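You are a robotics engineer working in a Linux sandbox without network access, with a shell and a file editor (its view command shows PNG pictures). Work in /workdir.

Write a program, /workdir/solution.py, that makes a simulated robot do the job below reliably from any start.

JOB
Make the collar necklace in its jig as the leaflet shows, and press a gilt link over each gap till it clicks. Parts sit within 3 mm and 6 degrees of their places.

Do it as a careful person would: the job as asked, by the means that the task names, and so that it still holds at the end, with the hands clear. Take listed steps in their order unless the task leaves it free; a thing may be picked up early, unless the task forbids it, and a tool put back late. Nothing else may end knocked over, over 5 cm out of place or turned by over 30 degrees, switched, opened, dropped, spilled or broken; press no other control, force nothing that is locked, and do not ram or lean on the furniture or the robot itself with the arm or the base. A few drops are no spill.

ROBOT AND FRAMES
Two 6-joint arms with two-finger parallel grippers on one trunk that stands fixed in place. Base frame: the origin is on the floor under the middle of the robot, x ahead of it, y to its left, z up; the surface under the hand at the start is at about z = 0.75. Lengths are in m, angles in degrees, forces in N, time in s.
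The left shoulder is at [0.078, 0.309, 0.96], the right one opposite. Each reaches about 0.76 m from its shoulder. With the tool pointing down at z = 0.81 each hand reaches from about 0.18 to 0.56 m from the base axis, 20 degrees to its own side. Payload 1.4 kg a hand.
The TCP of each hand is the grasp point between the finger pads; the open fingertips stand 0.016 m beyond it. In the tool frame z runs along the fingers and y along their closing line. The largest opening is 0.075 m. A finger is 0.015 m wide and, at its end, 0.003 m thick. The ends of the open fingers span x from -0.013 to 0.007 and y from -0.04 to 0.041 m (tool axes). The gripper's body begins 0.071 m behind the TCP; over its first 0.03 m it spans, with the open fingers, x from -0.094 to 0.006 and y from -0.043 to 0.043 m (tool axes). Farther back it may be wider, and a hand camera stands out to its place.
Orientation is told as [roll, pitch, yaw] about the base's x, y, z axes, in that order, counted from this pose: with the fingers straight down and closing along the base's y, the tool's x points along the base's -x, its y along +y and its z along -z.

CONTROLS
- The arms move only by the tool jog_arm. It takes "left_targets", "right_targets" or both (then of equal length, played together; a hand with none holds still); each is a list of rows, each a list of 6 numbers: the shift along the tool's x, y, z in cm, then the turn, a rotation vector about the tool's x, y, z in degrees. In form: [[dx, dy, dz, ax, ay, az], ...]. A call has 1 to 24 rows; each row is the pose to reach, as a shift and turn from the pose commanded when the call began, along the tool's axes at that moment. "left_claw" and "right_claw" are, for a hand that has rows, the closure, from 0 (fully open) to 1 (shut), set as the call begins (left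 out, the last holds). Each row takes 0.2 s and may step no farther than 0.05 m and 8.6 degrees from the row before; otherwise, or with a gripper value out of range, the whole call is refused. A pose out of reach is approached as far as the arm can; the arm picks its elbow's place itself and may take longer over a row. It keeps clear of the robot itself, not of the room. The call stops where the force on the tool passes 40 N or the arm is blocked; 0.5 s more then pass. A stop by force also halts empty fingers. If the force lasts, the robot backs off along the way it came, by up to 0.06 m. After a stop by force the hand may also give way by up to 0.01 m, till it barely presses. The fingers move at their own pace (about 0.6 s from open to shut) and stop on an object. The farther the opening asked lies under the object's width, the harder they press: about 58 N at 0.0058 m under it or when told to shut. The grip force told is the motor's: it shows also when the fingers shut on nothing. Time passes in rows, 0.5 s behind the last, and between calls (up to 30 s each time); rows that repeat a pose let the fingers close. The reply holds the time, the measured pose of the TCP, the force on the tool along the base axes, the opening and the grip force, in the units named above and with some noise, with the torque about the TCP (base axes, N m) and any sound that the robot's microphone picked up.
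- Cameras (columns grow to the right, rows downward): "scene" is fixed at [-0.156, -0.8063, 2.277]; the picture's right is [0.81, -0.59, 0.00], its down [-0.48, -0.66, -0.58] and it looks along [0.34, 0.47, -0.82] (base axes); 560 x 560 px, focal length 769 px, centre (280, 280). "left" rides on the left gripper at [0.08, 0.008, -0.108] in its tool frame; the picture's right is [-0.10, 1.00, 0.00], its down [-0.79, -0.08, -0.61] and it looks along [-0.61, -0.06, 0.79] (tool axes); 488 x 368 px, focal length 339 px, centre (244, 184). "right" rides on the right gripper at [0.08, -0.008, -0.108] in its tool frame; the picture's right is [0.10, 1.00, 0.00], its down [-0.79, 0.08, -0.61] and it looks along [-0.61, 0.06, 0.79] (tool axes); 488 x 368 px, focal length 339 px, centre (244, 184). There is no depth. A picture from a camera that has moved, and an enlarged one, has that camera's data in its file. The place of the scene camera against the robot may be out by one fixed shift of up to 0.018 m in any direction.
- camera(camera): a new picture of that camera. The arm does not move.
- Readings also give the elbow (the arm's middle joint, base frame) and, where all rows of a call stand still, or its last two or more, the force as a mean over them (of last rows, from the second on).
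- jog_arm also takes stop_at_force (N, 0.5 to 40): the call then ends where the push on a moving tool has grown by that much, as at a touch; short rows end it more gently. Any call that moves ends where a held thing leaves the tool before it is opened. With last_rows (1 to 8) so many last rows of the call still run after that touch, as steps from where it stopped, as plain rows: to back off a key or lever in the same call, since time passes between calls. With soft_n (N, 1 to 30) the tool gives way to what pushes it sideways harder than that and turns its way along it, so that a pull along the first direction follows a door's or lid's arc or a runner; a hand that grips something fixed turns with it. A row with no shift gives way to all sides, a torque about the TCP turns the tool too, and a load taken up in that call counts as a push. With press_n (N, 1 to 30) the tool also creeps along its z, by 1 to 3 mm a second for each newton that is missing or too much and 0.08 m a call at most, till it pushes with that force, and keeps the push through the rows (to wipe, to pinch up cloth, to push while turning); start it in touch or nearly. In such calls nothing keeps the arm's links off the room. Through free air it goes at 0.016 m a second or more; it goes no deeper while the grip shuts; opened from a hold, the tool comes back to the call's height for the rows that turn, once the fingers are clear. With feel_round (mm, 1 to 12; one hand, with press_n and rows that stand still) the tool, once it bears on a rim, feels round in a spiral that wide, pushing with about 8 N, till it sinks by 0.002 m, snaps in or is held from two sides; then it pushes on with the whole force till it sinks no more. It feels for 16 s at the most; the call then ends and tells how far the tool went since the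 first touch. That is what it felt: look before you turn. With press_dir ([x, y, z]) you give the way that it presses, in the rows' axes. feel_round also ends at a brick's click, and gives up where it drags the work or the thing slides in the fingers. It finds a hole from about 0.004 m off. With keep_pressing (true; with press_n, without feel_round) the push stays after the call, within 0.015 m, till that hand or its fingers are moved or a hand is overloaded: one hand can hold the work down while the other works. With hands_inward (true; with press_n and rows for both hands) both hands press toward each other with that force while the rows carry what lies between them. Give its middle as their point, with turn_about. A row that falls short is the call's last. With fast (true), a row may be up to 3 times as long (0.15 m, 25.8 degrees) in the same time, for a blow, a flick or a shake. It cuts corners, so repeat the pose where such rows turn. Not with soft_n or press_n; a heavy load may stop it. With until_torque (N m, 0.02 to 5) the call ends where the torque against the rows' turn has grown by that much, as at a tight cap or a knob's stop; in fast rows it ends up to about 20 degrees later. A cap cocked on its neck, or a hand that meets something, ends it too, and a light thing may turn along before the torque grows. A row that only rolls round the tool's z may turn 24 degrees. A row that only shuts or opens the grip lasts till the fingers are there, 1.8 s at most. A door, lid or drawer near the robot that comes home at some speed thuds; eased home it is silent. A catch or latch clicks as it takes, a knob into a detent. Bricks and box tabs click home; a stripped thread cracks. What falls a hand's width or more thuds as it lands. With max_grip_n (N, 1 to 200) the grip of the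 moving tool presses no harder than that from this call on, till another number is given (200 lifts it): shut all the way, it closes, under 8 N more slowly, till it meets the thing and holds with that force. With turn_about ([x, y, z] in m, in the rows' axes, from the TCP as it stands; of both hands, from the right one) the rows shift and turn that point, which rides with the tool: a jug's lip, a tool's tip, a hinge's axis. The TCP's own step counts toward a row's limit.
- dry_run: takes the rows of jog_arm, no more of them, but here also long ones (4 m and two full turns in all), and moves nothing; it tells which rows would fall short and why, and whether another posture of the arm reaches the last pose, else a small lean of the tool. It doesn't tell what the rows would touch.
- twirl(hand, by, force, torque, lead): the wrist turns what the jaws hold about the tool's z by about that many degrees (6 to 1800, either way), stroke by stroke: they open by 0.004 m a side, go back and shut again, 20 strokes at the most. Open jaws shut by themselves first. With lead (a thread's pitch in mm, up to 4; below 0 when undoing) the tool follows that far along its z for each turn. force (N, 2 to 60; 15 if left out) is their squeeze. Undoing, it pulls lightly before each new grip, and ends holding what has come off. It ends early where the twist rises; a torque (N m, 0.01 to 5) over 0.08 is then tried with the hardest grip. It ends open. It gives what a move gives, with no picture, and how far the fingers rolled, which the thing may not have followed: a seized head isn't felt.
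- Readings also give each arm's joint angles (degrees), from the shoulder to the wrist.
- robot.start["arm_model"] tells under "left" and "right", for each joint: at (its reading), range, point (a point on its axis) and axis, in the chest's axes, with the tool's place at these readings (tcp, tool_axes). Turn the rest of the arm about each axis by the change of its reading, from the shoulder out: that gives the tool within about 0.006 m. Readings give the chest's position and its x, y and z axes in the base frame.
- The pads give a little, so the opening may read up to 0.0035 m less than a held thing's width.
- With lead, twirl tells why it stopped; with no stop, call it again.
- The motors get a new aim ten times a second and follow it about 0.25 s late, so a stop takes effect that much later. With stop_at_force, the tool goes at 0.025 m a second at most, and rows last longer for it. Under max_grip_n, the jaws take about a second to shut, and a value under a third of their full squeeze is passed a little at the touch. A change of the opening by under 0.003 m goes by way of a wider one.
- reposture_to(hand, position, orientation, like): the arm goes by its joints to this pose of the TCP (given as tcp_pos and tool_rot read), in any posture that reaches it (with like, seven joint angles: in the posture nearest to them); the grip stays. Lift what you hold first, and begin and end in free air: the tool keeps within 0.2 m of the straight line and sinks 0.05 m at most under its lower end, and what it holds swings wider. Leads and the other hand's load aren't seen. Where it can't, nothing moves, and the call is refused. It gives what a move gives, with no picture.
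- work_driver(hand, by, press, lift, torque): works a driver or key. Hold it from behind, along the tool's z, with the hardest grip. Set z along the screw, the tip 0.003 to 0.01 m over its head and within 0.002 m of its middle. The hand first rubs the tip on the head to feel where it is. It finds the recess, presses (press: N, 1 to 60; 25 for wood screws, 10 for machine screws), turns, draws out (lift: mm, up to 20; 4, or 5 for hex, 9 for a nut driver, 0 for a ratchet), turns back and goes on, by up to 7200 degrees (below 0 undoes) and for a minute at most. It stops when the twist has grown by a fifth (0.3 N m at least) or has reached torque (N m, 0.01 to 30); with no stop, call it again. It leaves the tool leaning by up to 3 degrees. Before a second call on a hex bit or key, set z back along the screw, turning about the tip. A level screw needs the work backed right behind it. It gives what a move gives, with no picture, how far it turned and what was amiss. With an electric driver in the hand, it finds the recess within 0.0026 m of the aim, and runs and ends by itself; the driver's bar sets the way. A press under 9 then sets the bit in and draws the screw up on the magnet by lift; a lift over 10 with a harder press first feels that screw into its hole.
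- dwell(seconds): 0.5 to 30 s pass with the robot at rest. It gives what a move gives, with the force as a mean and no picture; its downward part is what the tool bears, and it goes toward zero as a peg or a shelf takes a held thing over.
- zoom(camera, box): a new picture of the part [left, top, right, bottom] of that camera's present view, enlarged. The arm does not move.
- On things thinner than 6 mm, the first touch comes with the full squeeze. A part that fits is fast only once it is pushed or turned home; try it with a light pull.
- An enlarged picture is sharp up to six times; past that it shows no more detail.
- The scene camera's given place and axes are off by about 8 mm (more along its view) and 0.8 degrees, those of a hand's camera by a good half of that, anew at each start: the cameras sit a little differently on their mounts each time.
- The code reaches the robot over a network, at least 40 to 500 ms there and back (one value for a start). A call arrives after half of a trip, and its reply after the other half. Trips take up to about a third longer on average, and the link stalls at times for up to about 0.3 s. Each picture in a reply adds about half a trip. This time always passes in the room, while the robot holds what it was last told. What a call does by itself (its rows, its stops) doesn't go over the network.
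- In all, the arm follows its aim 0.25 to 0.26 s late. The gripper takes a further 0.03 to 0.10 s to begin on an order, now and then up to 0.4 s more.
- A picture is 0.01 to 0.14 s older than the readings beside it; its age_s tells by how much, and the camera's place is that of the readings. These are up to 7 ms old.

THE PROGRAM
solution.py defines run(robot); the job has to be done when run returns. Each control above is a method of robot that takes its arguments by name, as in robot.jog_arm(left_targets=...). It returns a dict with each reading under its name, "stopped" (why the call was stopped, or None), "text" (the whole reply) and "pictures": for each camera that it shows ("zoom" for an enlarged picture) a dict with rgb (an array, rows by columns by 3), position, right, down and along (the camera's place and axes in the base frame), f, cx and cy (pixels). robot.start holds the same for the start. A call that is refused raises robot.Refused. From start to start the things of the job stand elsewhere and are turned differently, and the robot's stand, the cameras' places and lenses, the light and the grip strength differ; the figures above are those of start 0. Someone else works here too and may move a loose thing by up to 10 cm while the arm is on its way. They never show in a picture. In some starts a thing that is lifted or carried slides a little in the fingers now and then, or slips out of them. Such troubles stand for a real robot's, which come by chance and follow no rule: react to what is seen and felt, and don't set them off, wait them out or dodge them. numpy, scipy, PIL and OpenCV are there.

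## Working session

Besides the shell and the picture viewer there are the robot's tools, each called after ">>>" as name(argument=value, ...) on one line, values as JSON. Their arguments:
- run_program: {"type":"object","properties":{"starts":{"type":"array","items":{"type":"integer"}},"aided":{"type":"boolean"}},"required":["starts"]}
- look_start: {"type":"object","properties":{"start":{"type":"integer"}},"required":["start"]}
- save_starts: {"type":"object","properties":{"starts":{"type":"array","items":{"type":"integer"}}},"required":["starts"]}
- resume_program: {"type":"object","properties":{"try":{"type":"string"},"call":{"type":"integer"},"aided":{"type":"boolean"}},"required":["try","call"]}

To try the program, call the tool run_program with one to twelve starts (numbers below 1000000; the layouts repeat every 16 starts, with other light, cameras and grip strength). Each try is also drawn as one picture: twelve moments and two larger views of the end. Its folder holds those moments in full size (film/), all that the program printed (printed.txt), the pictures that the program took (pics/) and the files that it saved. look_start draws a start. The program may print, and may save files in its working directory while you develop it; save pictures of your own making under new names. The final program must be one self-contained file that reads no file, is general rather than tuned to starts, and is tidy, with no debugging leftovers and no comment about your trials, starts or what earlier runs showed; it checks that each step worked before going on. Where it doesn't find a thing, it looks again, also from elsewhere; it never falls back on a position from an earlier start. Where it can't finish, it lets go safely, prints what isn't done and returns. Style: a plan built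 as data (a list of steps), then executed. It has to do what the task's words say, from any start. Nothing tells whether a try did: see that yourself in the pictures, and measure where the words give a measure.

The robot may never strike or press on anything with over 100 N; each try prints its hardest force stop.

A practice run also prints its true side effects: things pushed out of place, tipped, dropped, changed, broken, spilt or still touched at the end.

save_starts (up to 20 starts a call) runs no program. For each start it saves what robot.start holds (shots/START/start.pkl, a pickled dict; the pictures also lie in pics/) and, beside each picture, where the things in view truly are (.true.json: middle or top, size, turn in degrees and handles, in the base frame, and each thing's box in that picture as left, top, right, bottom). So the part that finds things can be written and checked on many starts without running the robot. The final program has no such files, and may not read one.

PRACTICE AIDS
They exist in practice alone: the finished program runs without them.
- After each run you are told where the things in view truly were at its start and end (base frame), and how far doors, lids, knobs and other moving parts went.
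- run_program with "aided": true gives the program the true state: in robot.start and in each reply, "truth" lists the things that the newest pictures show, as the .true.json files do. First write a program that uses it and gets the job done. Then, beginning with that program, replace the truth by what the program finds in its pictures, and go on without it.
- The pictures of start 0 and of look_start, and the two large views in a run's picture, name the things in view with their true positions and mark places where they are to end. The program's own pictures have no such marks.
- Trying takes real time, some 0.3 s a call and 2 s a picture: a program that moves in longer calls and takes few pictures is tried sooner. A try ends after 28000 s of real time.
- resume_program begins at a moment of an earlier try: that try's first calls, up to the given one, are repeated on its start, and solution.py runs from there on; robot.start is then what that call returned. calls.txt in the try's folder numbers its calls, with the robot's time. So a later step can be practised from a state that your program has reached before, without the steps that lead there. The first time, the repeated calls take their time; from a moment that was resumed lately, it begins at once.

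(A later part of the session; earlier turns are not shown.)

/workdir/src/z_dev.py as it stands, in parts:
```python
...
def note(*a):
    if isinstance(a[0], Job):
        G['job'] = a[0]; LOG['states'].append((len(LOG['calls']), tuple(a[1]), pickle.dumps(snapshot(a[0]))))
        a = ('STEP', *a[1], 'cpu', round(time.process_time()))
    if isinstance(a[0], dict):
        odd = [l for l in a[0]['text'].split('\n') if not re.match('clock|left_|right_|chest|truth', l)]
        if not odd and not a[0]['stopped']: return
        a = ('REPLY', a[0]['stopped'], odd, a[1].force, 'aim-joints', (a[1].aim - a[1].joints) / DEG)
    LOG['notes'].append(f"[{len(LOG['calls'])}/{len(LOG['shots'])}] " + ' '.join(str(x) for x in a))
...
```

```bash
cd /workdir; sed -i 's/  */ /g' runs/013_*/notes.txt; grep -v spots runs/013_start6/notes.txt | cut -c1-260; echo; sed -n '/STEP lay white/,$p' runs/013_start0/notes.txt | cut -c1-330 | head -40
```

```text
[0/0] STEP calibrate None None cpu 0
[1/0] REPLY None ["left joints allow a turn about the tool's z of: [130.0, -120.0]"] [1.3 0.9 0.2] aim-joints [-87.45 18.27 -13.45 -0.62 0.56 -27.55]
[2/0] REPLY None ["right joints allow a turn about the tool's z of: [120.0, -120.0]"] [3.9 0.5 1.7] aim-joints [ 88. 18.54 -13.7 -0.88 0.11 27.8 ]
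[3/0] REPLY None ["left joints allow a turn about the tool's z of: [120.0, -130.0]"] [ 0.6 0.6 -0.1] aim-joints [92.29 3.68 -9.19 24.53 -4.99 -5.81]
[5/1] REPLY None ["left joints allow a turn about the tool's z of: [40.0, -40.0]"] [ 2.1 -3.5 1. ] aim-joints [ 20.69 -67.37 63.91 -25.83 20.55 -66.26]
[7/2] REPLY None ["left joints allow a turn about the tool's z of: [200.0, -40.0]"] [-9.3 3.1 -1.7] aim-joints [-24.41 6.36 -12.01 6.8 -31.19 146.82]
[8/2] REPLY None ["left joints allow a turn about the tool's z of: [220.0, -20.0]"] [ 0.5 -1. -0.3] aim-joints [-2.98 0.29 -1.15 0.49 -3.7 19.08]
[10/3] REPLY None ["left joints allow a turn about the tool's z of: [30.0, -210.0]"] [ 3. -0.5 -0.2] aim-joints [ -13.05 13.44 -4.89 -6.14 -12.72 -178.46]
[11/3] REPLY None ["left joints allow a turn about the tool's z of: [30.0, -210.0]"] [ 2.5 -0.4 1. ] aim-joints [ 0.22 -0.63 0.33 0.09 0.26 0.38]
[13/4] REPLY None ["left joints allow a turn about the tool's z of: [20.0, -220.0]"] [0.2 0.1 0.3] aim-joints [ 35.35 -10.02 -5.1 19.58 43.26 -8.71]
[14/4] REPLY None ["left joints allow a turn about the tool's z of: [20.0, -220.0]"] [-0.4 0.3 0.5] aim-joints [-0.16 0.55 -0.55 0.33 -0.04 -0. ]
[16/5] REPLY None ["left joints allow a turn about the tool's z of: [20.0, -220.0]"] [-1.6 1.8 0. ] aim-joints [-0.14 0.39 -0.4 0.04 -0.02 0.08]
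[18/6] REPLY None ["left joints allow a turn about the tool's z of: [20.0, -220.0]"] [0.6 1.1 0.6] aim-joints [-0.18 0.43 -0.44 0.14 -0.13 0.02]
[20/7] REPLY None ["left joints allow a turn about the tool's z of: [20.0, -220.0]"] [-0.2 -0.9 0. ] aim-joints [-0.19 0.47 -0.64 0.4 -0.14 -0.01]
[21/7] REPLY None ["left joints allow a turn about the tool's z of: [210.0, -20.0]"] [ 4.4 -6.7 0. ] aim-joints [ 11.3 7.73 0.93 -10.66 17.59 183.53]
[22/7] REPLY None ["left joints allow a turn about the tool's z of: [220.0, -10.0]"] [ 1.7 -1.7 0.1] aim-joints [ 0.42 -0.01 -0.2 -0.15 0.54 7.65]
[24/8] REPLY None ["left joints allow a turn about the tool's z of: [120.0, -120.0]"] [-0.4 -2.4 -0.7] aim-joints [ -6.28 14.51 -38.15 50.68 -7.51 -96.06]
[26/9] REPLY None ["left joints allow a turn about the tool's z of: [100.0, -150.0]"] [-1.4 -0.5 -1.1] aim-joints [-52. 23.94 0.73 -45.06 -58.92 -25.11]
[28/10] REPLY None ["left joints allow a turn about the tool's z of: [10.0, -220.0]"] [-6.3 4.2 -0.3] aim-joints [ 36.1 -28.39 13.83 20.32 23.28 -74.98]
[30/11] REPLY None ["left joints allow a turn about the tool's z of: [120.0, -120.0]"] [-3. 1.4 0.4] aim-joints [-13.73 -1.06 -7.09 16.9 -17.05 101.1 ]
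[32/12] REPLY None ["left joints allow a turn about the tool's z of: [210.0, -30.0]"] [-0.7 0.8 -1.4] aim-joints [13.98 3.22 1.97 -9.67 33.33 84.45]
[34/13] REPLY None ["left joints allow a turn about the tool's z of: [140.0, -100.0]"] [0.9 0.3 1.4] aim-joints [ 23.6 35.2 5.35 -29.99 17.54 -70.31]
[35/13] REPLY None ["left joints allow a turn about the tool's z of: [140.0, -110.0]"] [0. 0.8 1.6] aim-joints [ 0.99 -6.63 -4.92 -1.43 0.5 -3.38]
[36/14] left [-411.51 -2.41 1.64 0.36 -0.25 -0.38] [-0. -0.35 -0.07 -0.61 -1.02 2.96] [0.45 0.58 0.41 0.11 0.12 0.08]
[37/14] REPLY None ["left joints allow a turn about the tool's z of: [130.0, -120.0]"] [1.2 1.8 2. ] aim-joints [-120.82 6.19 -3.5 -10.32 -20.68 -12.65]
[38/14] REPLY None ["left joints allow a turn about the tool's z of: [130.0, -120.0]"] [ 0.8 -0.7 0.5] aim-joints [-0.73 -1.27 -0.74 -0.1 0.05 0.18]
[39/14] REPLY None ["right joints allow a turn about the tool's z of: [130.0, -120.0]"] [-0.4 -0.9 0.1] aim-joints [-92.71 3.49 -8.71 24.09 4.67 5.34]
[41/15] REPLY None ["right joints allow a turn about the tool's z of: [180.0, -50.0]"] [-1. -2.2 0.3] aim-joints [-23.65 -67.17 63.35 -24.82 -22.9 53.95]
[43/16] REPLY None ["right joints allow a turn about the tool's z of: [30.0, -210.0]"] [5.2 1.8 0.8] aim-joints [ 29.43 6.59 -11.77 6.13 37.11 -141.35]
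[44/16] REPLY None ["right joints allow a turn about the tool's z of: [20.0, -210.0]"] [ 2.2 0.8 -0.2] aim-joints [ 1.14 -0.13 -0.33 0.06 1.53 -5.86]
[46/17] REPLY None ["right joints allow a turn about the tool's z of: [210.0, -20.0]"] [-0.9 -0.9 -1.8] aim-joints [ 11.14 13.24 -4. -6.74 10.99 176.79]
[47/17] REPLY None ["right joints allow a turn about the tool's z of: [210.0, -20.0]"] [2. 0.1 0.2] aim-joints [-0.12 -0.31 -0.02 0.21 -0.1 -0.13]
[49/18] REPLY None ["right joints allow a turn about the tool's z of: [10.0, -230.0]"] [-5.5 -2.3 1.8] aim-joints [ -16.37 -4.16 -16.41 28.79 -14.5 -190. ]
[50/18] REPLY None ["right joints allow a turn about the tool's z of: [0.0, -230.0]"] [-2.1 -1.9 0.3] aim-joints [-0.59 0.2 -0.76 1.14 -0.66 -8.17]
[51/18] REPLY None ["right joints allow a turn about the tool's z of: [0.0, -230.0]"] [ 1.2 0.5 -0.4] aim-joints [ 0.12 0.06 0.02 0.16 -0.03 0.09]
[53/19] REPLY None ["right joints allow a turn about the tool's z of: [0.0, -230.0]"] [-0.6 -0.9 0.7] aim-joints [ 0.09 0.01 0.14 -0.2 -0.04 0.06]
[55/20] REPLY None ["right joints allow a turn about the tool's z of: [0.0, -230.0]"] [ 0.8 -0.1 0.3] aim-joints [ 0.07 -0.01 0.17 -0.21 -0.04 0.03]
[57/21] REPLY None ["right joints allow a turn about the tool's z of: [0.0, -230.0]"] [ 0.3 -0.4 0.8] aim-joints [ 0.06 0.01 0.14 -0.19 -0.04 0.03]
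[58/21] REPLY None ["right joints allow a turn about the tool's z of: [10.0, -230.0]"] [ 1. 0.9 -0.8] aim-joints [-22.83 16.5 -22.91 18.43 -44.68 3.3 ]
[60/22] REPLY None ["right joints allow a turn about the tool's z of: [160.0, -90.0]"] [-1.4 0.8 -2. ] aim-joints [ 52.68 24.92 -2.59 -34.1 65.12 135.1 ]
[62/23] REPLY None ["right joints allow a turn about the tool's z of: [110.0, -130.0]"] [ 1.2 1.1 -0.8] aim-joints [-61.67 0.97 9.99 -4.27 -57.67 -36.5 ]
[64/24] REPLY None ["right joints allow a turn about the tool's z of: [210.0, -20.0]"] [-4.8 -3.7 0.6] aim-joints [ 23.4 -29.68 3.25 28.44 29.93 95.23]
[66/25] REPLY None ["right joints allow a turn about the tool's z of: [10.0, -220.0]"] [ 5.7 7.3 -0.1] aim-joints [ -14.26 -23.38 36.64 -34.21 -37.77 -188.12]
[67/25] REPLY None ["right joints allow a turn about the tool's z of: [10.0, -70.0]"] [-1.6 -2.7 0. ] aim-joints [-0.05 -0.04 0.51 -0.62 -0.47 -2.6 ]
[69/26] REPLY None ["right joints allow a turn about the tool's z of: [90.0, -150.0]"] [1.4 1.9 0.1] aim-joints [ 10.99 20.39 -18.27 12.84 25.71 72.67]
[71/27] REPLY None ["right joints allow a turn about the tool's z of: [120.0, -120.0]"] [1.4 0.5 0.4] aim-joints [ 19. 1.48 -25.41 35.71 34. 33.32]
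[72/28] right [-410.68 0.35 -0.2 -0.01 -0.53 0.05] [-0. -0.44 0.74 -0.29 0.96 3. ] [0.46 0.38 0.26 0.13 0.07 0.1 ]
[72/28] STEP survey None None cpu 8
[73/28] REPLY None ["right joints allow a turn about the tool's z of: [50.0, -190.0]"] [ 0.5 0.4 -0.1] aim-joints [ 20.4 32.97 2.1 -54.77 -16.66 -62.8 ]
[75/29] REPLY None ["right joints allow a turn about the tool's z of: [30.0, -210.0]"] [-6.6 1.7 -4.5] aim-joints [ 3.22 -25.06 27.7 3.26 -2.87 -26.64]
[77/30] REPLY None ["right joints allow a turn about the tool's z of: [30.0, -210.0]"] [-0.1 1. 0.4] aim-joints [18.75 -2.07 3.04 -1.58 0.33 3.88]
[79/31] REPLY None ["right joints allow a turn about the tool's z of: [60.0, -190.0]"] [ 0.6 -0.1 0.7] aim-joints [ 11.19 27.68 -30.66 -2.91 2.14 26.56]
[81/32] REPLY None ["right joints allow a turn about the tool's z of: [120.0, -120.0]"] [0.1 1.1 1.2] aim-joints [ 29.59 0.63 -1.56 3.29 -13.99 55.34]
[82/32] REPLY None ["left joints allow a turn about the tool's z of: [200.0, -50.0]"] [0. 1. 0.7] aim-joints [ 60.96 -3.93 4.5 -1.76 -14.22 63.51]
[84/33] REPLY None ["left joints allow a turn about the tool's z of: [210.0, -30.0]"] [-1.8 -1.3 -0.1] aim-joints [-12.28 -19.58 21.69 1.68 1.52 17.65]
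[86/34] REPLY None ["left joints allow a turn about the tool's z of: [190.0, -50.0]"] [1.6 0.5 0.8] aim-joints [-19.56 20.62 -22.5 -2.71 -1.01 -19.9 ]
[88/35] REPLY None ["left joints allow a turn about the tool's z of: [170.0, -70.0]"] [0.7 0.2 0.2] aim-joints [ 3. -26.25 -8.13 18.98 14.7 -13.25]
[90/36] REPLY None ["left joints allow a turn about the tool's z of: [200.0, -50.0]"] [ 4.9 -0.3 -1.8] aim-joints [ 39.86 5.39 -13.73 7.12 36.27 19.1 ]
[91/37] examine green [-144. 374. 768.] share 0.88/330 at [-146.6 379.4 763.6] tilt 19 err [0.4 2.4 2.6] yaw -0.7 truetilt 19
[92/37] REPLY None ["left joints allow a turn about the tool's z of: [120.0, -120.0]"] [-1.6 -0.4 -0.2] aim-joints [-12.33 -15.98 31.1 -8.2 -27.42 -66.03]
[94/38] REPLY None ["left joints allow a turn about the tool's z of: [80.0, -160.0]"] [ 1. 0.5 -0.1] aim-joints [-29.48 4.37 -10.08 5.81 -41.21 -34.23]
[95/39] examine red [-60. 350. 768.] share 0.94/322 at [-59.4 354. 765.8] tilt 0 err [0.6 2. 2.8] yaw -0.1 truetilt 0
[96/39] REPLY None ["left joints allow a turn about the tool's z of: [120.0, -120.0]"] [-0.4 -0.6 0.4] aim-joints [ 19.4 -26.37 50.58 -22.5 31.71 31.75]
[98/40] REPLY None ["left joints allow a turn about the tool's z of: [180.0, -60.0]"] [2.1 0.3 0.3] aim-joints [ 12.03 5.14 -13.39 6.49 29.56 53.88]
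[99/41] examine blue [ 38. 380. 768.] share 0.96/326 at [ 36.9 385.1 762.8] tilt 13 err [-0.1 2.1 2.8] yaw 0.2 truetilt 13
[100/41] REPLY None ["left joints allow a turn about the tool's z of: [140.0, -100.0]"] [-2.5 -1.2 -0.4] aim-joints [ -4.76 -1.41 6.06 -2.76 -31.61 -31.84]
[102/42] REPLY None ["left joints allow a turn about the tool's z of: [80.0, -160.0]"] [ 5.9 1.8 -0.8] aim-joints [-11.71 2.77 -9.85 5.3 -29.3 -53.88]
[103/43] examine yellow [ 38. 300. 768.] share 0.94/296 at [ 34.7 305.6 764.8] tilt 0 err [-0.3 0.6 1.8] yaw -0.1 truetilt 0
[104/43] REPLY None ["left joints allow a turn about the tool's z of: [110.0, -120.0]"] [-3.3 -0.2 0.5] aim-joints [17.7 -7.79 19.41 -9.74 31.78 29.91]
[106/44] REPLY None ["left joints allow a turn about the tool's z of: [170.0, -60.0]"] [ 3.2 0. -0.2] aim-joints [ 11.7 6.5 -15.99 8.78 29.48 53.48]
[107/45] examine link [ 52. 292. 768.] share 0.00/0 at [ 47.5 287.5 764. ] tilt 90 err [210.7 272.4 -2. ] yaw 39.0 truetilt 0
[108/45] REPLY None ["left joints allow a turn about the tool's z of: [170.0, -60.0]"] [-5.9 -1.7 -0.5] aim-joints [-24.6 -11.14 22.24 -4.88 -43.97 1.66]
[110/46] REPLY None ["left joints allow a turn about the tool's z of: [50.0, -10.0]"] [ 2.6 -0.7 -0.9] aim-joints [ 18.27 7.65 -11.21 -0.07 37.18 55.61]
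[111/47] examine green [122. 284. 768.] share 0.99/298 at [123.6 284.7 764.3] tilt 0 err [0.6 0.7 1.3] yaw -0.2 truetilt 0
[112/47] REPLY None ["left joints allow a turn about the tool's z of: [50.0, -30.0]"] [ 2.3 0.2 -0.4] aim-joints [-25.81 -3.67 5.37 0.36 -29.42 -26.42]
[114/48] REPLY None ["left joints allow a turn about the tool's z of: [140.0, -100.0]"] [1.8 0.6 0. ] aim-joints [ 9.44 23.83 -42.11 43.62 7.85 -65.6 ]
[115/49] examine red [118. 366. 768.] share 0.98/310 at [121. 362.6 765.3] tilt 0 err [1. 0.6 2.3] yaw -0.5 truetilt 0
[116/49] REPLY None ["left joints allow a turn about the tool's z of: [120.0, -110.0]"] [-2.7 -1.3 0.2] aim-joints [ 3.61 -19.18 33.26 -43.84 -2.24 -10.61]
[118/50] REPLY None ["left joints allow a turn about the tool's z of: [180.0, -50.0]"] [-9.4 3.1 -0.2] aim-joints [12.22 0.64 -5.03 -1.03 29.07 55.12]
[119/51] examine link [ 36. 328. 768.] share 0.04/1 at [ 40.6 323. 763.8] tilt 168 err [204.6 303.1 1.7] yaw -52.1 truetilt 0
[120/51] REPLY None ["left joints allow a turn about the tool's z of: [180.0, -60.0]"] [-3.9 0.4 -0.5] aim-joints [ -0.45 -1.38 4.3 -4.69 -28.8 -6.74]
[122/52] REPLY None ["left joints allow a turn about the tool's z of: [130.0, -110.0]"] [ 2. 0.2 -0.2] aim-joints [ 4.77 40.53 -62.3 58.94 -1.49 -46.2 ]
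[123/53] examine link [ 8. 210. 768.] share 0.52/131 at [ 6. 205. 764.8] tilt 180 err [170. 186. 2.8] yaw -85.4 truetilt 0
[124/53] REPLY None ["left joints allow a turn about the tool's z of: [120.0, -120.0]"] [-1.6 2.2 0.3] aim-joints [ 8.14 -36.65 57.62 -50.45 1.57 -6.91]
[126/54] REPLY None ["left joints allow a turn about the tool's z of: [180.0, -60.0]"] [-0.2 -0.2 -0.5] aim-joints [12.43 3.2 -9.7 3.62 29.27 54.61]
[127/55] examine link [ 8. 170. 768.] share 0.43/132 at [ 6.2 176.7 763.1] tilt 180 err [170.2 157.7 1.1] yaw -82.7 truetilt 0
[128/55] REPLY None ["left joints allow a turn about the tool's z of: [140.0, -90.0]"] [ 2.5 -1.4 0.4] aim-joints [-26.81 7.52 -12.75 2.08 -23.02 -31.87]
[130/56] REPLY None ["left joints allow a turn about the tool's z of: [120.0, -130.0]"] [ 1.5 -0.6 -0.2] aim-joints [-25.82 23.23 -38.67 34.84 -37.18 -25.83]
[131/57] examine blue [-48. 278. 768.] share 0.69/297 at [-43.3 276.1 764.8] tilt 0 err [0.7 2.1 1.8] yaw -1.5 truetilt 0
[132/57] REPLY None ["left joints allow a turn about the tool's z of: [200.0, -30.0]"] [-2.5 -0.4 0.1] aim-joints [ 11.51 -38.97 66.72 -16.37 28.03 86.41]
[134/58] REPLY None ["left joints allow a turn about the tool's z of: [140.0, -100.0]"] [-6.9 -1.9 0.5] aim-joints [ -7.23 -0.01 -8.58 17.74 -27.89 -62.93]
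[135/59] examine white [230. 316. 768.] share 0.16/345 at [216.4 299.5 793.4] tilt 0 err [93.4 15.5 30.4] yaw 117.5 truetilt 0
[136/59] REPLY None ["left joints allow a turn about the tool's z of: [20.0, -20.0]"] [-4.7 -3.4 -0.3] aim-joints [-14.88 -4.34 24.25 -28.88 30.64 69.64]
[138/60] REPLY None ["left joints allow a turn about the tool's z of: [60.0, -170.0]"] [ 2.3 2. -0.8] aim-joints [ 7.22 14.51 -31.94 28.69 1.05 -138.85]
[139/61] examine link [198. 578. 768.] share 0.27/15 at [183.2 575.6 809.2] tilt 166 err [347.2 555.6 47. ] yaw -30.1 truetilt 0
[140/61] REPLY None ["left joints allow a turn about the tool's z of: [20.0, -20.0]"] [-4.8 -0.7 -1. ] aim-joints [ 1.37 -13.76 31.62 -37.6 4.83 -47.17]
[142/62] REPLY None ["left joints allow a turn about the tool's z of: [100.0, -140.0]"] [ 1.9 0.3 -0.4] aim-joints [ 3.44 12.51 -28.77 30.14 11.92 78.03]
[143/63] examine white [154. 578. 768.] share 0.23/128 at [135.1 597.1 816.7] tilt 20 err [ 15.1 235.1 53.7] yaw -148.9 truetilt 0
[144/63] REPLY None ["left joints allow a turn about the tool's z of: [130.0, -120.0]"] [ 0.9 1.1 -0.1] aim-joints [-40.7 52.84 -36.32 -37.84 -16.72 19. ]
[145/63] REPLY None ["right joints allow a turn about the tool's z of: [70.0, -170.0]"] [-2.1 -0.3 -0.6] aim-joints [-63.49 -61.73 50.62 7.12 14.46 -44.11]
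[147/64] REPLY None ["right joints allow a turn about the tool's z of: [10.0, -220.0]"] [ 2.4 1. -0.3] aim-joints [-18.99 6.52 -9.59 0.13 -37.52 -56.17]
[148/65] examine link [ 90. -180. 768.] share 0.89/125 at [ 89.7 -180.3 772.7] tilt 0 err [-0.3 -0.3 0.7] yaw 0.0 truetilt 0
[149/65] REPLY None ["right joints allow a turn about the tool's z of: [40.0, -190.0]"] [-0.4 1. -0.2] aim-joints [30.92 0.58 -2.1 2.42 29.22 31.44]
[151/66] REPLY None ["right joints allow a turn about the tool's z of: [120.0, -120.0]"] [ 2.1 -0.8 -1. ] aim-joints [ -8.45 23.36 -39.45 42.13 -4.92 66.29]
< truncated lines 106-232 >
... 1.61 -2.69 4.27 -0.87 -0.12]
[279/110] REPLY None ["left joints allow a turn about the tool's z of: [210.0, -30.0]"] [ 0.4 0.4 -0.8] aim-joints [-0.09 5.62 -5.21 3.09 -1.07 0.28]
[281/111] jig [-3.04 -0.87 0.64 0.11 -0.4 -0.85] 107 152
[281/111] LAID [ 0.34 0.53 4.62 -12.62 -13.91 0.74] share 0.98/131 at [-60. 51.2 780. ] tilt 19 err [ 3. -0.8 -1. ] yaw 0.6 truetilt 21
[281/111] STEP lay red -140 cpu 31
[281/111] MOVE red -140 from [-59. 354. 766.] up 1.00 cost 1.2 left g102 w34+14 p0>-0 final
[282/111] REPLY None ["left joints allow a turn about the tool's z of: [10.0, -230.0]"] [ 2.4 -0.1 -0.4] aim-joints [ -36.39 14.85 -20.36 1.39 1.09 -191.44]
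[283/112] hover [ 1.66 -0.25 -1.54 0.19 -0.04 -0.33] share 1.00/148 at [-57.8 353.8 764.3] tilt 0 err [2.2 1.8 1.3] yaw -0.4 truetilt 0
[284/112] REPLY None ["left joints allow a turn about the tool's z of: [10.0, -230.0]"] [0.3 0.3 1.6] aim-joints [ 0.31 -4.02 -0.72 4.61 0.11 -0.08]
[285/112] REPLY None ["left joints allow a turn about the tool's z of: [10.0, -230.0]"] [ 1.8 0.6 -0.8] aim-joints [ 0.08 0.45 0.48 -0.42 -0.24 0.3 ]
[286/112] REPLY None ["left joints allow a turn about the tool's z of: [10.0, -230.0]"] [-0.6 -0.4 0.2] aim-joints [-0.14 -0.59 0.11 -0.05 -0.14 -0.03]
[287/112] REPLY None ["left joints allow a turn about the tool's z of: [10.0, -230.0]"] [0.3 0.2 0.8] aim-joints [-0.03 -1.86 -0.68 2.91 -0.24 0.36]
[288/112] REPLY None ["left joints allow a turn about the tool's z of: [10.0, -230.0]"] [-0.8 0.4 -0.4] aim-joints [-0.05 0.39 0.02 -0.2 0. -0.54]
[288/112] at grasp True [-0.37 -0.2 0. -0. 0.06 -0.38]
[289/112] REPLY None ["left joints allow a turn about the tool's z of: [10.0, -230.0]"] [1.4 0.2 0.4] aim-joints [ 0. -0.03 -0.1 0.1 -0.11 -0.13]
[289/112] gripped 33.099999999999994 33.95 [ 0.32 -0.16 0.4 -0. 0.06 -0.37]
[290/112] REPLY None ["left joints allow a turn about the tool's z of: [10.0, -230.0]"] [ 0.7 0.6 -1.8] aim-joints [ 0.01 5.41 1.73 -7.16 -0.11 0.08]
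[291/113] hold [-0.51 0.06 0.08 0.13 0.53 -0.19] share 0.99/104 at [-59. 352.9 795.4] tilt 1 err [2. 0.9 1.4] yaw -0.0 truetilt 0 33.099999999999994
[292/113] REPLY None ["left joints allow a turn about the tool's z of: [120.0, -120.0]"] [-2.5 3.5 -0.2] aim-joints [ 53.27 -40.8 72.5 -30.33 -0.32 107.57]
[293/113] REPLY None ["left joints allow a turn about the tool's z of: [120.0, -120.0]"] [0. 0.3 0.6] aim-joints [ 0.03 -0.59 -2.52 3.38 -0.08 -0.25]
[294/114] hold [-0.25 -0.09 0.6 0.31 -0.55 -0.06] share 0.88/105 at [-59.4 -50.7 790.8] tilt 1 err [-0.4 -0.7 -1.2] yaw -0.1 truetilt 1 33.099999999999994
[294/114] jig [-2.55 1.24 -0.09 -0.16 -0.31 -0.34] 100 103
[295/114] REPLY None ["left joints allow a turn about the tool's z of: [120.0, -120.0]"] [-7. 9.8 -0.1] aim-joints [ 0.14 0.29 -2.57 2.2 0.26 -0.18]
[296/114] REPLY None ["left joints allow a turn about the tool's z of: [120.0, -120.0]"] [-1.9 3.5 0.1] aim-joints [-0.22 0.34 0.3 -0.39 -0.32 -0.34]
[296/114] over True [ 0.3 0.16 5.26 -0.08 0.13 -0.07] [-1.9 3.5 0.1]
[297/114] REPLY None ["left joints allow a turn about the tool's z of: [120.0, -120.0]"] [ 0.3 -0.3 2.2] aim-joints [-0.21 -0.21 -0.32 0.7 -0.27 0.04]
[297/114] down [ 0.61 -0.25 1.66 -0.16 0.07 -0.04] [ 0.3 -0.3 2.2]
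[298/114] REPLY None ["left joints allow a turn about the tool's z of: [120.0, -120.0]", 'the left tool went since the first touch: [0.0002, -0.0002, -0.0026]'] [ 1.8 -1.7 8.7] aim-joints [-0.23 4.21 -6.89 6.34 -0.29 -0.46]
[299/114] felt [ 1.44 -1.35 -0.29 -2.8 -2.03 -0.28] [-3.2 3.1 2.5]
[300/114] REPLY None ["left joints allow a turn about the tool's z of: [120.0, -120.0]"] [ 1.1 -2.1 0. ] aim-joints [-0.01 0.02 0.12 -0.04 0.01 0.09]
[301/114] REPLY None ["left joints allow a turn about the tool's z of: [120.0, -120.0]"] [-6.5 7.7 -0.9] aim-joints [-0.27 1.89 3.64 -6.14 -0.03 -0.07]
[302/115] jig [-2.57 1.48 0.38 -0.19 -0.22 -0.37] 109 125
[302/115] LAID [ 1.58 -1.07 -0.01 3.47 1.51 -0.3 ] share 0.98/148 at [-58.8 -51.7 775.4] tilt 4 err [ 3.2 -2.7 -1.6] yaw 0.7 truetilt 3
[302/115] STEP join link 160 cpu 31
[302/115] SETBACK Step(action='join', kind='link', bearing=160) no such part was found within reach
[302/115] SETBACK Step(action='join', kind='link', bearing=160) no such part was found within reach
[302/115] SETBACK Step(action='join', kind='link', bearing=160) no such part was found within reach
[302/115] STEP join link -160 cpu 147
[302/115] MOVE link -160 from [-165. 20. 770.] up 1.00 cost 1.5 left g164 w29+14 p-20>-20 final
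[303/115] REPLY None ["left joints allow a turn about the tool's z of: [30.0, -210.0]"] [ 1. -1.1 0.4] aim-joints [ 2.7 29.25 -51.77 20.22 -19.95 -82.52]
[304/116] hover [ 0.01 -2.76 0.16 -0.03 0.02 -0.63] share 0.96/70 at [-164.7 17.1 770.1] tilt 0 err [-0.7 -1.9 0.1] yaw -0.6 truetilt 0
[305/116] REPLY None ["left joints allow a turn about the tool's z of: [30.0, -210.0]"] [-1.1 1.5 1.8] aim-joints [ 0.33 -3.21 -0.97 4.02 -0.1 -0.57]
[306/116] REPLY None ["left joints allow a turn about the tool's z of: [10.0, -210.0]"] [-0.3 -0.6 1.4] aim-joints [-0.22 -1.52 -0.63 2.3 0.19 0.12]
[306/116] at grasp True [ 0.51 0.52 -0.59 0.09 0.03 0.04]
[307/116] REPLY None ["left joints allow a turn about the tool's z of: [20.0, -210.0]"] [ 0.6 -0.5 -0.2] aim-joints [-0.2 0.01 0.07 0.06 -0.07 -0.04]
[307/116] gripped 28.099999999999998 29.0 [ 0.27 0.73 -1.89 0.15 0.09 0.23]
[308/116] REPLY None ["left joints allow a turn about the tool's z of: [30.0, -210.0]"] [-1.4 0.1 -1.6] aim-joints [-0.42 4.38 2.5 -7. -0.2 -0.53]
[309/117] hold [ 0.13 -0.15 -1.59 -0.13 -1.76 -0.31] share 0.99/50 at [-165.5 17.7 802.3] tilt 2 err [-0.6 -1.4 -0.7] yaw 0.5 truetilt 1 28.099999999999998
[310/117] REPLY None ["left joints allow a turn about the tool's z of: [180.0, -60.0]"] [-3.9 4.1 0.3] aim-joints [ -2.61 -12.97 23.7 -6.88 32.62 135.62]
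[311/117] REPLY None ["left joints allow a turn about the tool's z of: [200.0, -40.0]"] [-0.8 1.6 0.1] aim-joints [-0.25 -1.28 2.61 -0.81 4. 17.42]
[312/117] REPLY None ["left joints allow a turn about the tool's z of: [200.0, -40.0]"] [-0.3 -1.1 1.4] aim-joints [-0.21 -1.47 -1.42 3.11 -0.2 -0.02]
[313/118] hold [ 0.18 0.02 -0.48 -0.36 0.58 -0.49] share 0.83/49 at [-70.4 -26.7 801.8] tilt 1 err [ 1.6 0.3 -1.2] yaw 0.6 truetilt 3 28.099999999999998
[313/118] jig [-1.6 1.94 -0.21 -0.31 -0.34 0.06] 188 370
[314/118] REPLY None ["left joints allow a turn about the tool's z of: [200.0, -40.0]"] [ 1.5 -1.9 -0.2] aim-joints [ 0.31 0.73 -2.34 2.73 0.17 -0.5 ]
[315/118] REPLY None ["left joints allow a turn about the tool's z of: [200.0, -40.0]"] [ 1.8 -1.5 -0.2] aim-joints [-0.33 -0.48 0.2 -0.18 -0.33 0.27]
[316/118] REPLY None ["left joints allow a turn about the tool's z of: [200.0, -40.0]"] [-0.1 1. -0.4] aim-joints [-0.01 -0.53 0.22 -0.26 -0.06 0.15]
[317/118] REPLY None ["left joints allow a turn about the tool's z of: [200.0, -40.0]"] [ 1.1 -1.6 -0.7] aim-joints [-0.45 -0.55 0.36 -0.17 -0.26 0.15]
[318/119] over True [-0.36 -0.33 9.26 0.11 0.04 -0.14] [ 1.1 -1.6 -0.7] 118
[319/119] REPLY None ["left joints allow a turn about the tool's z of: [200.0, -40.0]"] [ 0.2 -0.7 0.7] aim-joints [ 0.04 -0.86 -0.01 0.76 0.11 0.24]
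[319/119] down 5 [ 0.98 -1.68 6.55 -0.3 -0.24 0.11] [ 0.2 -0.7 0.7] []
[320/119] REPLY None ["left joints allow a turn about the tool's z of: [200.0, -40.0]"] [0. 0.3 0.3] aim-joints [ 0.25 0.14 0.23 0.2 0.29 -0.03]
[320/119] down 0 [ 1.26 -1.38 4.28 -0.17 -0.29 0.07] [0. 0.3 0.3] []
[321/119] REPLY None ["left joints allow a turn about the tool's z of: [200.0, -40.0]"] [ 0.6 -0.5 1.8] aim-joints [ 0.07 0.07 0.26 -0.03 0.14 0.13]
[321/119] down -3 [ 1.24 -1.31 1.58 -0.17 -0.29 0.1 ] [ 0.6 -0.5 1.8] []
[322/119] REPLY None ["left joints allow a turn about the tool's z of: [200.0, -40.0]", 'heard: snap'] [0.3 0.8 2. ] aim-joints [ 0.06 0.38 0.39 -0.36 0.21 0.18]
[322/119] down -6 [ 1.64 -1.43 1.2 -0.22 -0.42 0.16] [0.3 0.8 2. ] []
[323/119] REPLY None ["left joints allow a turn about the tool's z of: [200.0, -40.0]"] [-0.7 0.5 4.6] aim-joints [ 0.09 0.66 0.6 -0.86 0.22 0.21]
[323/119] down -9 [ 1.7 -1.49 0.9 -0.22 -0.42 0.19] [-0.7 0.5 4.6] []
[324/119] REPLY None ["left joints allow a turn about the tool's z of: [200.0, -40.0]"] [-0.5 0.6 5.4] aim-joints [ 0.06 0.95 0.8 -1.32 0.2 0.08]
[324/119] down -12 [ 1.77 -1.61 0.69 -0.22 -0.42 0.07] [-0.5 0.6 5.4] []
[325/119] REPLY None ["left joints allow a turn about the tool's z of: [200.0, -40.0]"] [ 0.5 -2.3 7.9] aim-joints [ 0.05 1.33 0.92 -1.71 0.17 0.04]
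[325/119] down -16 [ 1.85 -1.85 0.69 -0.3 -0.45 0.03] [ 0.5 -2.3 7.9] []
[326/119] REPLY None ["left joints allow a turn about the tool's z of: [200.0, -40.0]"] [-1. 1. 8.5] aim-joints [ 0.08 1.71 1.15 -2.3 0.26 0.05]
[326/119] down -20 [ 2.22 -1.81 0.21 -0.27 -0.55 0.06] [-1. 1. 8.5] []
[327/120] 119
[328/120] REPLY None ["left joints allow a turn about the tool's z of: [200.0, -40.0]"] [-0.1 -0.9 1.6] aim-joints [ 0.04 2.28 1.51 -3.18 0.25 -0.09]
[329/120] REPLY None ["left joints allow a turn about the tool's z of: [200.0, -40.0]"] [0. 0.1 0.8] aim-joints [ 0.19 0.1 0.17 -0.28 0.04 -0. ]
[330/120] REPLY None ["left joints allow a turn about the tool's z of: [200.0, -40.0]"] [-0.1 0.9 -0.7] aim-joints [ 0.06 2.88 3.18 -6.49 0.05 -0.18]
[331/121] jig [-1.87 0.32 0.8 -0.39 -0.25 -0.39] 261 440
[331/121] JOINED [ 2.95 -0.7 0.16 0.44 -0.99 -0.88] share 0.79/55 at [-68.5 -26.7 785.5] tilt 1 err [ 2.6 -0.7 -1.5] yaw 0.1 truetilt 0
[331/121] STEP withdraw None None cpu 148
[332/121] REPLY None ["left joints allow a turn about the tool's z of: [130.0, -120.0]"] [1.6 0.4 1.2] aim-joints [-109.71 44.51 -18.68 -29.29 -16.13 -71.06]

[238/108] STEP lay white 180 cpu 28
[238/108] MOVE white 180 from [-130. -348. 767.] up 1.00 cost 0.2 right g36 w57+14 p0>-0 final
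[239/108] REPLY None ["right joints allow a turn about the tool's z of: [30.0, -210.0]"] [-0.4 -2.2 -1.7] aim-joints [ -1.04 30.92 -59.29 30.51 -23.45 -171.64]
[240/108] REPLY None ["right joints allow a turn about the tool's z of: [20.0, -220.0]"] [ 1.3 -1.2 -0.7] aim-joints [-0.23 0.91 -2.34 1.25 -1.06 -7.49]
[241/109] hover [ 1.2 -0.63 -2.25 0.15 0.02 0.25] share 0.78/178 at [-128.5 -348.4 764.3] tilt 0 err [-2.5 -1.4 1.3] yaw -0.1 truetilt 0
[242/109] REPLY None ["right joints allow a turn about the tool's z of: [20.0, -220.0]"] [-1.1 1.8 1.8] aim-joints [ 0.06 -4.3 -1.08 5.29 -0.04 0.11]
[243/109] REPLY None ["right joints allow a turn about the tool's z of: [20.0, -220.0]"] [-0.6 -0.4 0.9] aim-joints [-0.39 -1.94 -0.24 2.42 -0.34 -0.44]
[244/109] REPLY None ["right joints allow a turn about the tool's z of: [20.0, -220.0]"] [ 0. 0.5 -0.2] aim-joints [-0.06 0.15 0.43 -0.26 0.05 -0.19]
[245/109] REPLY None ["right joints allow a turn about the tool's z of: [20.0, -220.0]"] [ 5. -1.5 -2.1] aim-joints [-0.19 -0.38 0.06 0.08 -0.51 -0.27]
[246/109] REPLY None ["right joints allow a turn about the tool's z of: [20.0, -220.0]"] [ 1.2 -2.1 -1.6] aim-joints [-0.15 -0.47 0.19 -0.01 0.18 -0.12]
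[246/109] at grasp True [-0.05 0.05 -0.51 -0.01 -0.07 -0.02]
[247/109] REPLY None ["right joints allow a turn about the tool's z of: [20.0, -220.0]"] [-0.8 -0.6 0. ] aim-joints [-0.01 -0.03 -0.12 -0. -0.05 -0.03]
[247/109] gripped 56.300000000000004 56.8 [-1.33 1.13 0.12 0.26 0.15 0.07]
[248/109] REPLY None ["right joints allow a turn about the tool's z of: [20.0, -220.0]"] [-0.7 -0.6 -1.7] aim-joints [-0.1 5. 2.14 -7.38 -0.25 -0.14]
[249/110] hold [-1.18 0.09 -0.04 -0.11 -0.77 0.15] share 0.71/144 at [-129.5 -348.9 795.1] tilt 1 err [-1.5 -1.9 1.1] yaw -0.3 truetilt 0 56.300000000000004
[250/110] REPLY None ["right joints allow a turn about the tool's z of: [130.0, -110.0]"] [-5.3 -3.1 0.9] aim-joints [-47.62 -25.91 45.19 -19.1 -0.34 94.79]
[251/110] REPLY None ["right joints allow a turn about the tool's z of: [170.0, -70.0]"] [1.9 2.2 0.7] aim-joints [-18.67 -9.97 17.41 -7.19 -0.13 36.85]
[252/110] REPLY None ["right joints allow a turn about the tool's z of: [170.0, -70.0]"] [-0.3 0. 0.6] aim-joints [-0.2 -1.37 -1.45 2.86 -0.04 -0.08]
[253/111] hold [-0.25 -0.1 0.76 -0.14 -0.04 0.05] share 0.91/144 at [-89.8 1.1 789.6] tilt 0 err [-0.8 0.1 -0.4] yaw -0.1 truetilt 0 56.300000000000004
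[253/111] jig [-1.02 0.32 -0.68 0. 0.01 -0.06] 40 42
[254/111] REPLY None ["right joints allow a turn about the tool's z of: [170.0, -70.0]"] [0.4 0. 0.5] aim-joints [ 0.03 -0.44 -0.78 1.65 -0.11 -0.15]
[255/111] REPLY None ["right joints allow a turn about the tool's z of: [170.0, -70.0]"] [-0.2 0.2 0.2] aim-joints [ 0.22 0.15 0.74 -0.65 0.21 0.34]
[256/111] REPLY None ["right joints allow a turn about the tool's z of: [170.0, -70.0]"] [1.4 3.1 0.1] aim-joints [ 0.05 -0.41 0.06 0.2 -0.07 0.27]
[257/111] REPLY None ["right joints allow a turn about the tool's z of: [170.0, -70.0]"] [ 0.5 1. -1. ] aim-joints [ 0.22 -0.58 0.39 -0.37 0.05 0.07]
[257/111] over True [-0.54 0.09 3.48 -0.16 -0.01 -0.17] [ 0.5 1. -1. ]
[258/111] REPLY None ["right joints allow a turn about the tool's z of: [170.0, -70.0]"] [-6. -6.6 1.6] aim-joints [-0.24 -0.92 0.27 0.29 -0.16 0.1 ]
[258/111] down [-0.5 0.58 0.15 -0.16 0.18 0.01] [-6. -6.6 1.6]
[259/111] REPLY None ["right joints allow a turn about the tool's z of: [170.0, -70.0]"] [1.2 0.6 0.6] aim-joints [-0.04 -0.18 0.71 -0.58 0.07 -0.01]
[260/111] REPLY stopped in row 4 (right hand): the held thing left the tool; the commanded pose is now the measured one ["right joints allow a turn about the tool's z of: [170.0, -70.0]", 'stopped in row 4 (right hand): the held thing left the tool; the commanded pose is now the measured one'] [-1.2 -1.6 0.4] aim-joints [-0.17 0
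[261/112] jig [-1.32 -0.48 0.41 0.01 0.05 0.61] 25 61
[261/112] LAID [-0.38 2.23 -0.7 -0.25 -0.04 -0.54] share 0.88/177 at [-90.6 2.2 774.7] tilt 0 err [ 0.4 2.2 -0.3] yaw -0.5 truetilt 0
[261/112] STEP lay red 140 cpu 28
[261/112] MOVE red 140 from [-66. 357. 765.] up 1.00 cost 0.2 left g36 w34+14 p-0>-0 final
[262/112] REPLY None ["right joints allow a turn about the tool's z of: [120.0, -130.0]"] [ 0.9 -1. 0.5] aim-joints [107.49 62.93 -41.8 -13.75 0.41 -43.05]
[263/112] REPLY None ["left joints allow a turn about the tool's z of: [30.0, -210.0]"] [0. 0.4 0.8] aim-joints [ 58.77 -29.79 -10.11 41.21 0.22 -82.22]
[264/113] hover [ 0.62 -0.14 -1.91 0.2 0.04 0.21] share 1.00/148 at [-64.9 356.4 762.6] tilt 0 err [-0.9 -0.6 -0.4] yaw -0.2 truetilt 0
[265/113] REPLY None ["left joints allow a turn about the tool's z of: [30.0, -210.0]"] [-2.3 1.3 1.7] aim-joints [ 0.34 -3.51 -1.58 4.9 0.04 0.59]
[266/113] REPLY None ["left joints allow a turn about the tool's z of: [30.0, -210.0]"] [ 1.4 0.1 -2.3] aim-joints [-0.26 0.35 -0.13 -0.19 -0.26 -0.33]
[267/113] REPLY None ["left joints allow a turn about the tool's z of: [30.0, -210.0]"] [-0.6 0.2 -0.4] aim-joints [-0.14 -0.48 -0.38 0.2 -0.31 0.33]
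[268/113] REPLY None ["left joints allow a turn about the tool's z of: [30.0, -210.0]"] [ 4.6 0.5 -1.8] aim-joints [ 0.01 0.07 -0.35 0.38 -0.3 -0.49]
```

```bash
cd /workdir; sed -i "s/'clock|left_|right_|chest|truth'/'clock|left_|right_|chest|truth|\\\\\\\\w+ joints allow|stopped'/; s/, a\[1\].force, 'aim-joints', (a\[1\].aim - a\[1\].joints) \/ DEG)/, a[1].force)/" src/z_dev.py; sed -i "s/write('\\\\n'.join(LOG\['notes'\]) + '\\\\n')/write(re.sub(' +', ' ', '\\\\n'.join(LOG['notes'])) + '\\\\n')/" src/z_dev.py; grep -n "joints allow\|notes.txt" src/z_dev.py | cut -c1-200
F='grep -v REPLY.None..\"[a-z]*.joints[^\"]*\"\]'
sed -n '/STEP lay white/,/^.281/p' runs/013_start6/notes.txt | $F | grep -v 'hover\|at grasp\|gripped' | cut -c1-200; echo; sed -n '/STEP lay red 140/,$p' runs/013_start0/notes.txt | $F | grep -v 'hover\|at grasp\|gripped\|spots\|examine' | sed 's/"[a-z]* joints allow[^"]*"//; s/aim-joints.*//' | cut -c1-200 | head -42; grep -c examine runs/013*/notes.txt; grep 'spots \(link\|white\)' runs/013*/notes.txt | cut -c10-420 | head -4
```

```text
32:        odd = [l for l in a[0]['text'].split('\n') if not re.match('clock|left_|right_|chest|truth|\\w+ joints allow|stopped', l)]
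61:    pickle.dump(LOG, open('log.pkl', 'wb')); open('notes.txt', 'w').write(re.sub(' +', ' ', '\n'.join(LOG['notes'])) + '\n')
[218/98] STEP lay white 180 cpu 25
[218/98] MOVE white 180 from [-156. -284. 765.] up 1.00 cost 6.2 right g105 w57+14 p10>10 via [ 0. 0. 775.] up 1.00
[227/100] hold [ 0.46 -0.17 -0.49 -3.85 -0.54 -1.36] share 0.64/140 at [-157.1 -283.2 795.9] tilt 4 err [-2.1 0.8 -0.1] yaw 0.9 truetilt 0 56.4
[229/101] hold [-0.17 0.14 0.05 4.5 1.33 1.59] share 0.79/149 at [ 1.7 -1.2 808.5] tilt 5 err [-0.3 0.8 -0.5] yaw 0.2 truetilt 4 56.4
[232/101] aside [-0.71 0.26 0.41 -0.05 0.14 -0.03]
[238/103] examine white [ 0. 0. 775.] share 0.87/378 at [ -0.6 0.2 775.3] tilt 0 err [0.4 0.2 0.3] yaw -0.3 truetilt 0
[238/103] MOVE white 180 from [ -1. 0. 775.] up 1.00 cost 0.2 right g36 w57+14 p0>-0 final
[251/105] hold [ 0.36 -0.04 2.29 -0.5 -9.17 -3.74] share 0.61/148 at [ -1.9 -0.4 803.2] tilt 9 err [ 0.1 0.6 -1.8] yaw 3.2 truetilt 0 56.199999999999996
[254/106] hold [-2.25 0.62 4.05 1.06 -7.02 4.83] share 0.70/118 at [-90.1 2. 784.7] tilt 7 err [-1.1 1. -7.3] yaw -1.3 truetilt 9 56.199999999999996
[254/106] jig [-1.91 1.49 0.21 0.01 0.06 0.35] 25 36
[255/106] over True [-0.31 -0.42 4.45 0. 0.15 0.16] [-5.7 -8.7 0.4]
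[256/106] down [ 0.16 0.59 0.83 0.13 -0.13 -0.06] [1.4 2. 1.4]
[259/107] jig [-2.02 2.01 0.02 0.02 0. -0.09] 20 62
[259/107] LAID [ 1.39 -2.24 0.9 -0.31 -0.18 0.52] share 1.00/136 at [-88.8 -2.2 776.3] tilt 0 err [ 2.2 -2.2 1.3] yaw 0.5 truetilt 0
[259/107] STEP lay red 140 cpu 30
[259/107] MOVE red 140 from [121. 363. 765.] up 1.00 cost 0.2 left g36 w34+14 p0>-0 final
[268/109] hold [-0.4 0.04 0.37 -0.46 -0.23 0.06] share 1.00/108 at [121.2 362.5 794.6] tilt 1 err [1.2 1.5 0.6] yaw -0.3 truetilt 0 33.4
[271/110] hold [-0.04 -0.07 0.18 0.32 0.12 0.1 ] share 1.00/107 at [-59.6 50. 790.1] tilt 0 err [ 0.4 -0. -0.9] yaw 0.1 truetilt 1 33.4
[271/110] jig [-2.18 -0.12 0.45 0.03 -0.3 -0.73] 91 124
[275/110] over True [-0.35 -0.2 4.04 0. 0.03 -0.07] [-1.7 1.8 -1.5]
[276/110] down [ 0.91 -0.74 1.34 -0.16 -0.35 -0.05] [-1.6 1. 2.6]
[277/110] REPLY None ["left joints allow a turn about the tool's z of: [210.0, -30.0]", 'the left tool went since the first touch: [0.0001, -0.0002, -0.001]'] [1.6 0.9 8.4] aim-joints [-0.16 1.55 -2.5
[277/110] felt [ 0.66 -2.3 -2.46 -1.95 -1.36 0.26] [1.6 0.9 8.4]
[281/111] jig [-3.04 -0.87 0.64 0.11 -0.4 -0.85] 107 152

[261/112] STEP lay red 140 cpu 28
[261/112] MOVE red 140 from [-66. 357. 765.] up 1.00 cost 0.2 left g36 w34+14 p-0>-0 final
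[277/114] hold [ 0.64 0. 0.04 0.12 0.08 -0.65] share 1.00/109 at [-67.9 357.2 792.2] tilt 1 err [-0.9 0.2 -0.8] yaw 0.3 truetilt 0 33.599999999999994
[281/115] hold [-0.01 -0.08 0.39 -0.13 0.33 0.26] share 1.00/109 at [-61. 51.5 789. ] tilt 1 err [-1. 0.5 -2. ] yaw -0.2 truetilt 1 33.599999999999994
[281/115] jig [-1.54 -0.78 -1.32 -0.07 0.04 0.31] 39 93
[282/115] over True [-0.22 -0.45 3.7 -0.26 0.31 0.25] [1.4 0.1 2.7]
[283/115] down [-0.5 -0.55 1.76 -0.25 0.18 0.03] [-0.5 0.5 2.4]
[284/115] REPLY None [, 'the left tool went since the first touch: [0.0003, 0.0, -0.0006]'] [1.4 0.4 9.2] 
[284/115] felt [-1.42 -2.64 -1.16 -2.06 -0.79 -0.57] [1.4 0.4 9.2]
[286/115] REPLY stopped in row 6 (left hand): the held thing left the tool; the commanded pose is now the measured one [, 'stopped in row 6 (left hand): the held thing left the tool; the commanded pos
[287/116] jig [-3.6 -0.89 -1.52 -0.01 0.08 0.06] 46 112
[287/116] LAID [-1.16 -0.83 2.77 -1.98 1.23 -0.28] share 0.96/136 at [-61.5 49.8 778.2] tilt 2 err [ 1.5 -0.2 1.2] yaw -0.3 truetilt 3
[287/116] STEP lay red -140 cpu 29
[287/116] MOVE red -140 from [134. 367. 765.] up 1.00 cost 0.9 left g96 w34+14 p-10>-10 final
[301/118] hold [ 0.07 0.04 0.56 0.11 0.07 -0.84] share 0.97/111 at [163.1 368.7 796.8] tilt 5 err [34.1 1.7 19.8] yaw -0.4 truetilt 1 33.099999999999994
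[304/119] hold [-0.08 0.07 0.2 -0.12 0.45 -0.34] share 0.93/111 at [-61. -50.5 789.4] tilt 1 err [ 0. -1.5 -0.6] yaw 0.4 truetilt 0 33.099999999999994
[304/119] jig [-1.96 0.08 -0.11 0. -0.03 -0.2 ] 34 93
[312/119] over False [ 1.89 -2.24 7.98 -0.53 -0.51 -0.16] [ 1.3 -1.6 5.2]
[313/119] down [ 2.11 -2.98 7.17 -0.81 -0.64 -0.1 ] [ 1.4 -0.3 3.7]
[314/119] REPLY None [, 'the left tool went since the first touch: [0.0008, -0.0009, -0.0046]'] [-2.7 3.4 8.6] 
[314/119] felt [ 3.22 -3.79 1.7 -2.67 -1.37 -0.17] [-2.7 3.4 8.6]
[318/120] jig [-1.43 0.16 0.41 0.1 -0.11 0.49] 46 140
[318/120] LAID [-0.33 1.07 4.14 0.91 3.4 0.36] share 0.62/142 at [-60.7 -49.6 779.5] tilt 4 err [-1.7 2.4 -2.5] yaw 0.3 truetilt 16
[318/120] STEP join link 160 cpu 29
[318/120] MOVE link 160 from [ 37. -402. 765.] up 1.00 cost 4.5 right g799 w12+14 p-30>-30 final
[332/122] hold [ 0.02 -0.05 0.81 2.12 1.14 -1.01] share 1.00/37 at [ 36.2 -400.3 791.1] tilt 3 err [ 17.1 -101.5 19.1] yaw 29.7 truetilt 9 11.0
[335/123] hold [-0.09 0.14 0.44 -0.58 -0.54 -0.15] share 0.92/39 at [-72.4 26.4 798.1] tilt 1 err [ 83.5 191.4 28.1] yaw 32.4 truetilt 0 11.0
[335/123] jig [-0.39 0.81 -1.03 -0.05 -0.09 0.22] 49 156
[344/124] over False [-1.3 -0.42 8.43 -0.31 0.1 0.04] [-0.8 -0.2 -1.1] 123
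[345/124] down 5 [-1.18 0.02 4.16 0.18 -0. 0.1 ] [ 0.1 -0.4 0.6] []
[346/124] down 0 [-0.12 0.58 2.03 0.3 -0.24 0.02] [1.3 0.2 1.9] []
[347/124] down -3 [ 0.39 0.89 2.16 0.36 -0.35 0.02] [-0.1 -0.2 1.7] []
[348/124] down -6 [ 0.4 1.09 1.99 0.45 -0.39 0.02] [-0.7 -0.9 4.9] []
[349/124] down -9 [ 0.46 1.13 1.79 0.45 -0.39 -0. ] [-1.2 -0.6 5.8] []
[350/124] down -12 [ 0.14 1.38 1.61 0.58 -0.34 0.01] [-2.6 -2.2 7.2] []
[351/124] down -16 [-0.16 1.98 1.33 0.73 -0.22 0.06] [-2.6 -3.6 8.7] []
[352/124] down -20 [-0.47 2.52 1.18 0.95 -0.21 0.16] [-3.7 -3.1 11.3] []
[353/125] 124
[357/126] jig [ 0.19 2.76 -0.62 0.1 -0.37 1.45] 91 198
[357/126] JOINED [-0.79 2.1 2.76 0.41 0.81 -2.44] share 0.91/64 at [-72.2 28.1 788.1] tilt 1 err [ 83.7 193.1 18.1] yaw 29.6 truetilt 0
[357/126] STEP join link -160 cpu 30
[357/126] MOVE link -160 from [-128. -235. 772.] up 1.00 cost 7.1 left g969 w12+14 p-50>-50 final
runs/013_start0/notes.txt:33
runs/013_start6/notes.txt:29
start0/notes.txt:[85/35] spots white [(0.47999998927116394, [258.0, -162.0]), (0.3700000047683716, [224.0, 308.0]), (0.3199999928474426, [154.0, 578.0]), (0.2800000011920929, [-128.0, -348.0]), (0.25999999046325684, [-260.0, -364.0]), (0.25, [124.0, -458.0]), (0.23000000417232513, [10.0, -454.0]), (0.23000000417232513, [-260.0, -30.0]), (0.20000000298023224, [244.0, -270.0]), (0.17000000178813934, [-260.0, -
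start0/notes.txt:[85/35] spots link [(0.4399999976158142, [18.0, -300.0]), (0.4300000071525574, [-126.0, -234.0]), (0.4099999964237213, [0.0, -228.0]), (0.4099999964237213, [-158.0, -164.0]), (0.4000000059604645, [110.0, -236.0]), (0.38999998569488525, [-64.0, -280.0]), (0.3799999952316284, [162.0, -256.0]), (0.3700000047683716, [20.0, 228.0]), (0.3499999940395355, [12.0, 188.0]), (0.3499999940395355, [-60.0
start0/notes.txt:[212/96] spots link [(0.3199999928474426, [-70.0, 220.0]), (0.3100000023841858, [-68.0, 262.0]), (0.2800000011920929, [36.0, -402.0]), (0.23000000417232513, [158.0, -288.0]), (0.1899999976158142, [180.0, 574.0]), (0.1599999964237213, [148.0, -266.0]), (0.10000000149011612, [198.0, -468.0]), (0.09000000357627869, [222.0, 572.0])]
start6/notes.txt:[87/35] spots white [(0.36000001430511475, [230.0, 316.0]), (0.3100000023841858, [154.0, 578.0]), (0.28999999165534973, [-148.0, -278.0]), (0.1899999976158142, [258.0, 568.0]), (0.18000000715255737, [202.0, 538.0]), (0.14000000059604645, [180.0, -384.0]), (0.14000000059604645, [-218.0, -478.0]), (0.12999999523162842, [162.0, -312.0]), (0.12999999523162842, [-226.0, -398.0]), (0.1299999952316grep: warning: stray \ before "
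grep: warning: stray \ before "
grep: warning: stray \ before "
grep: warning: stray \ before "
```

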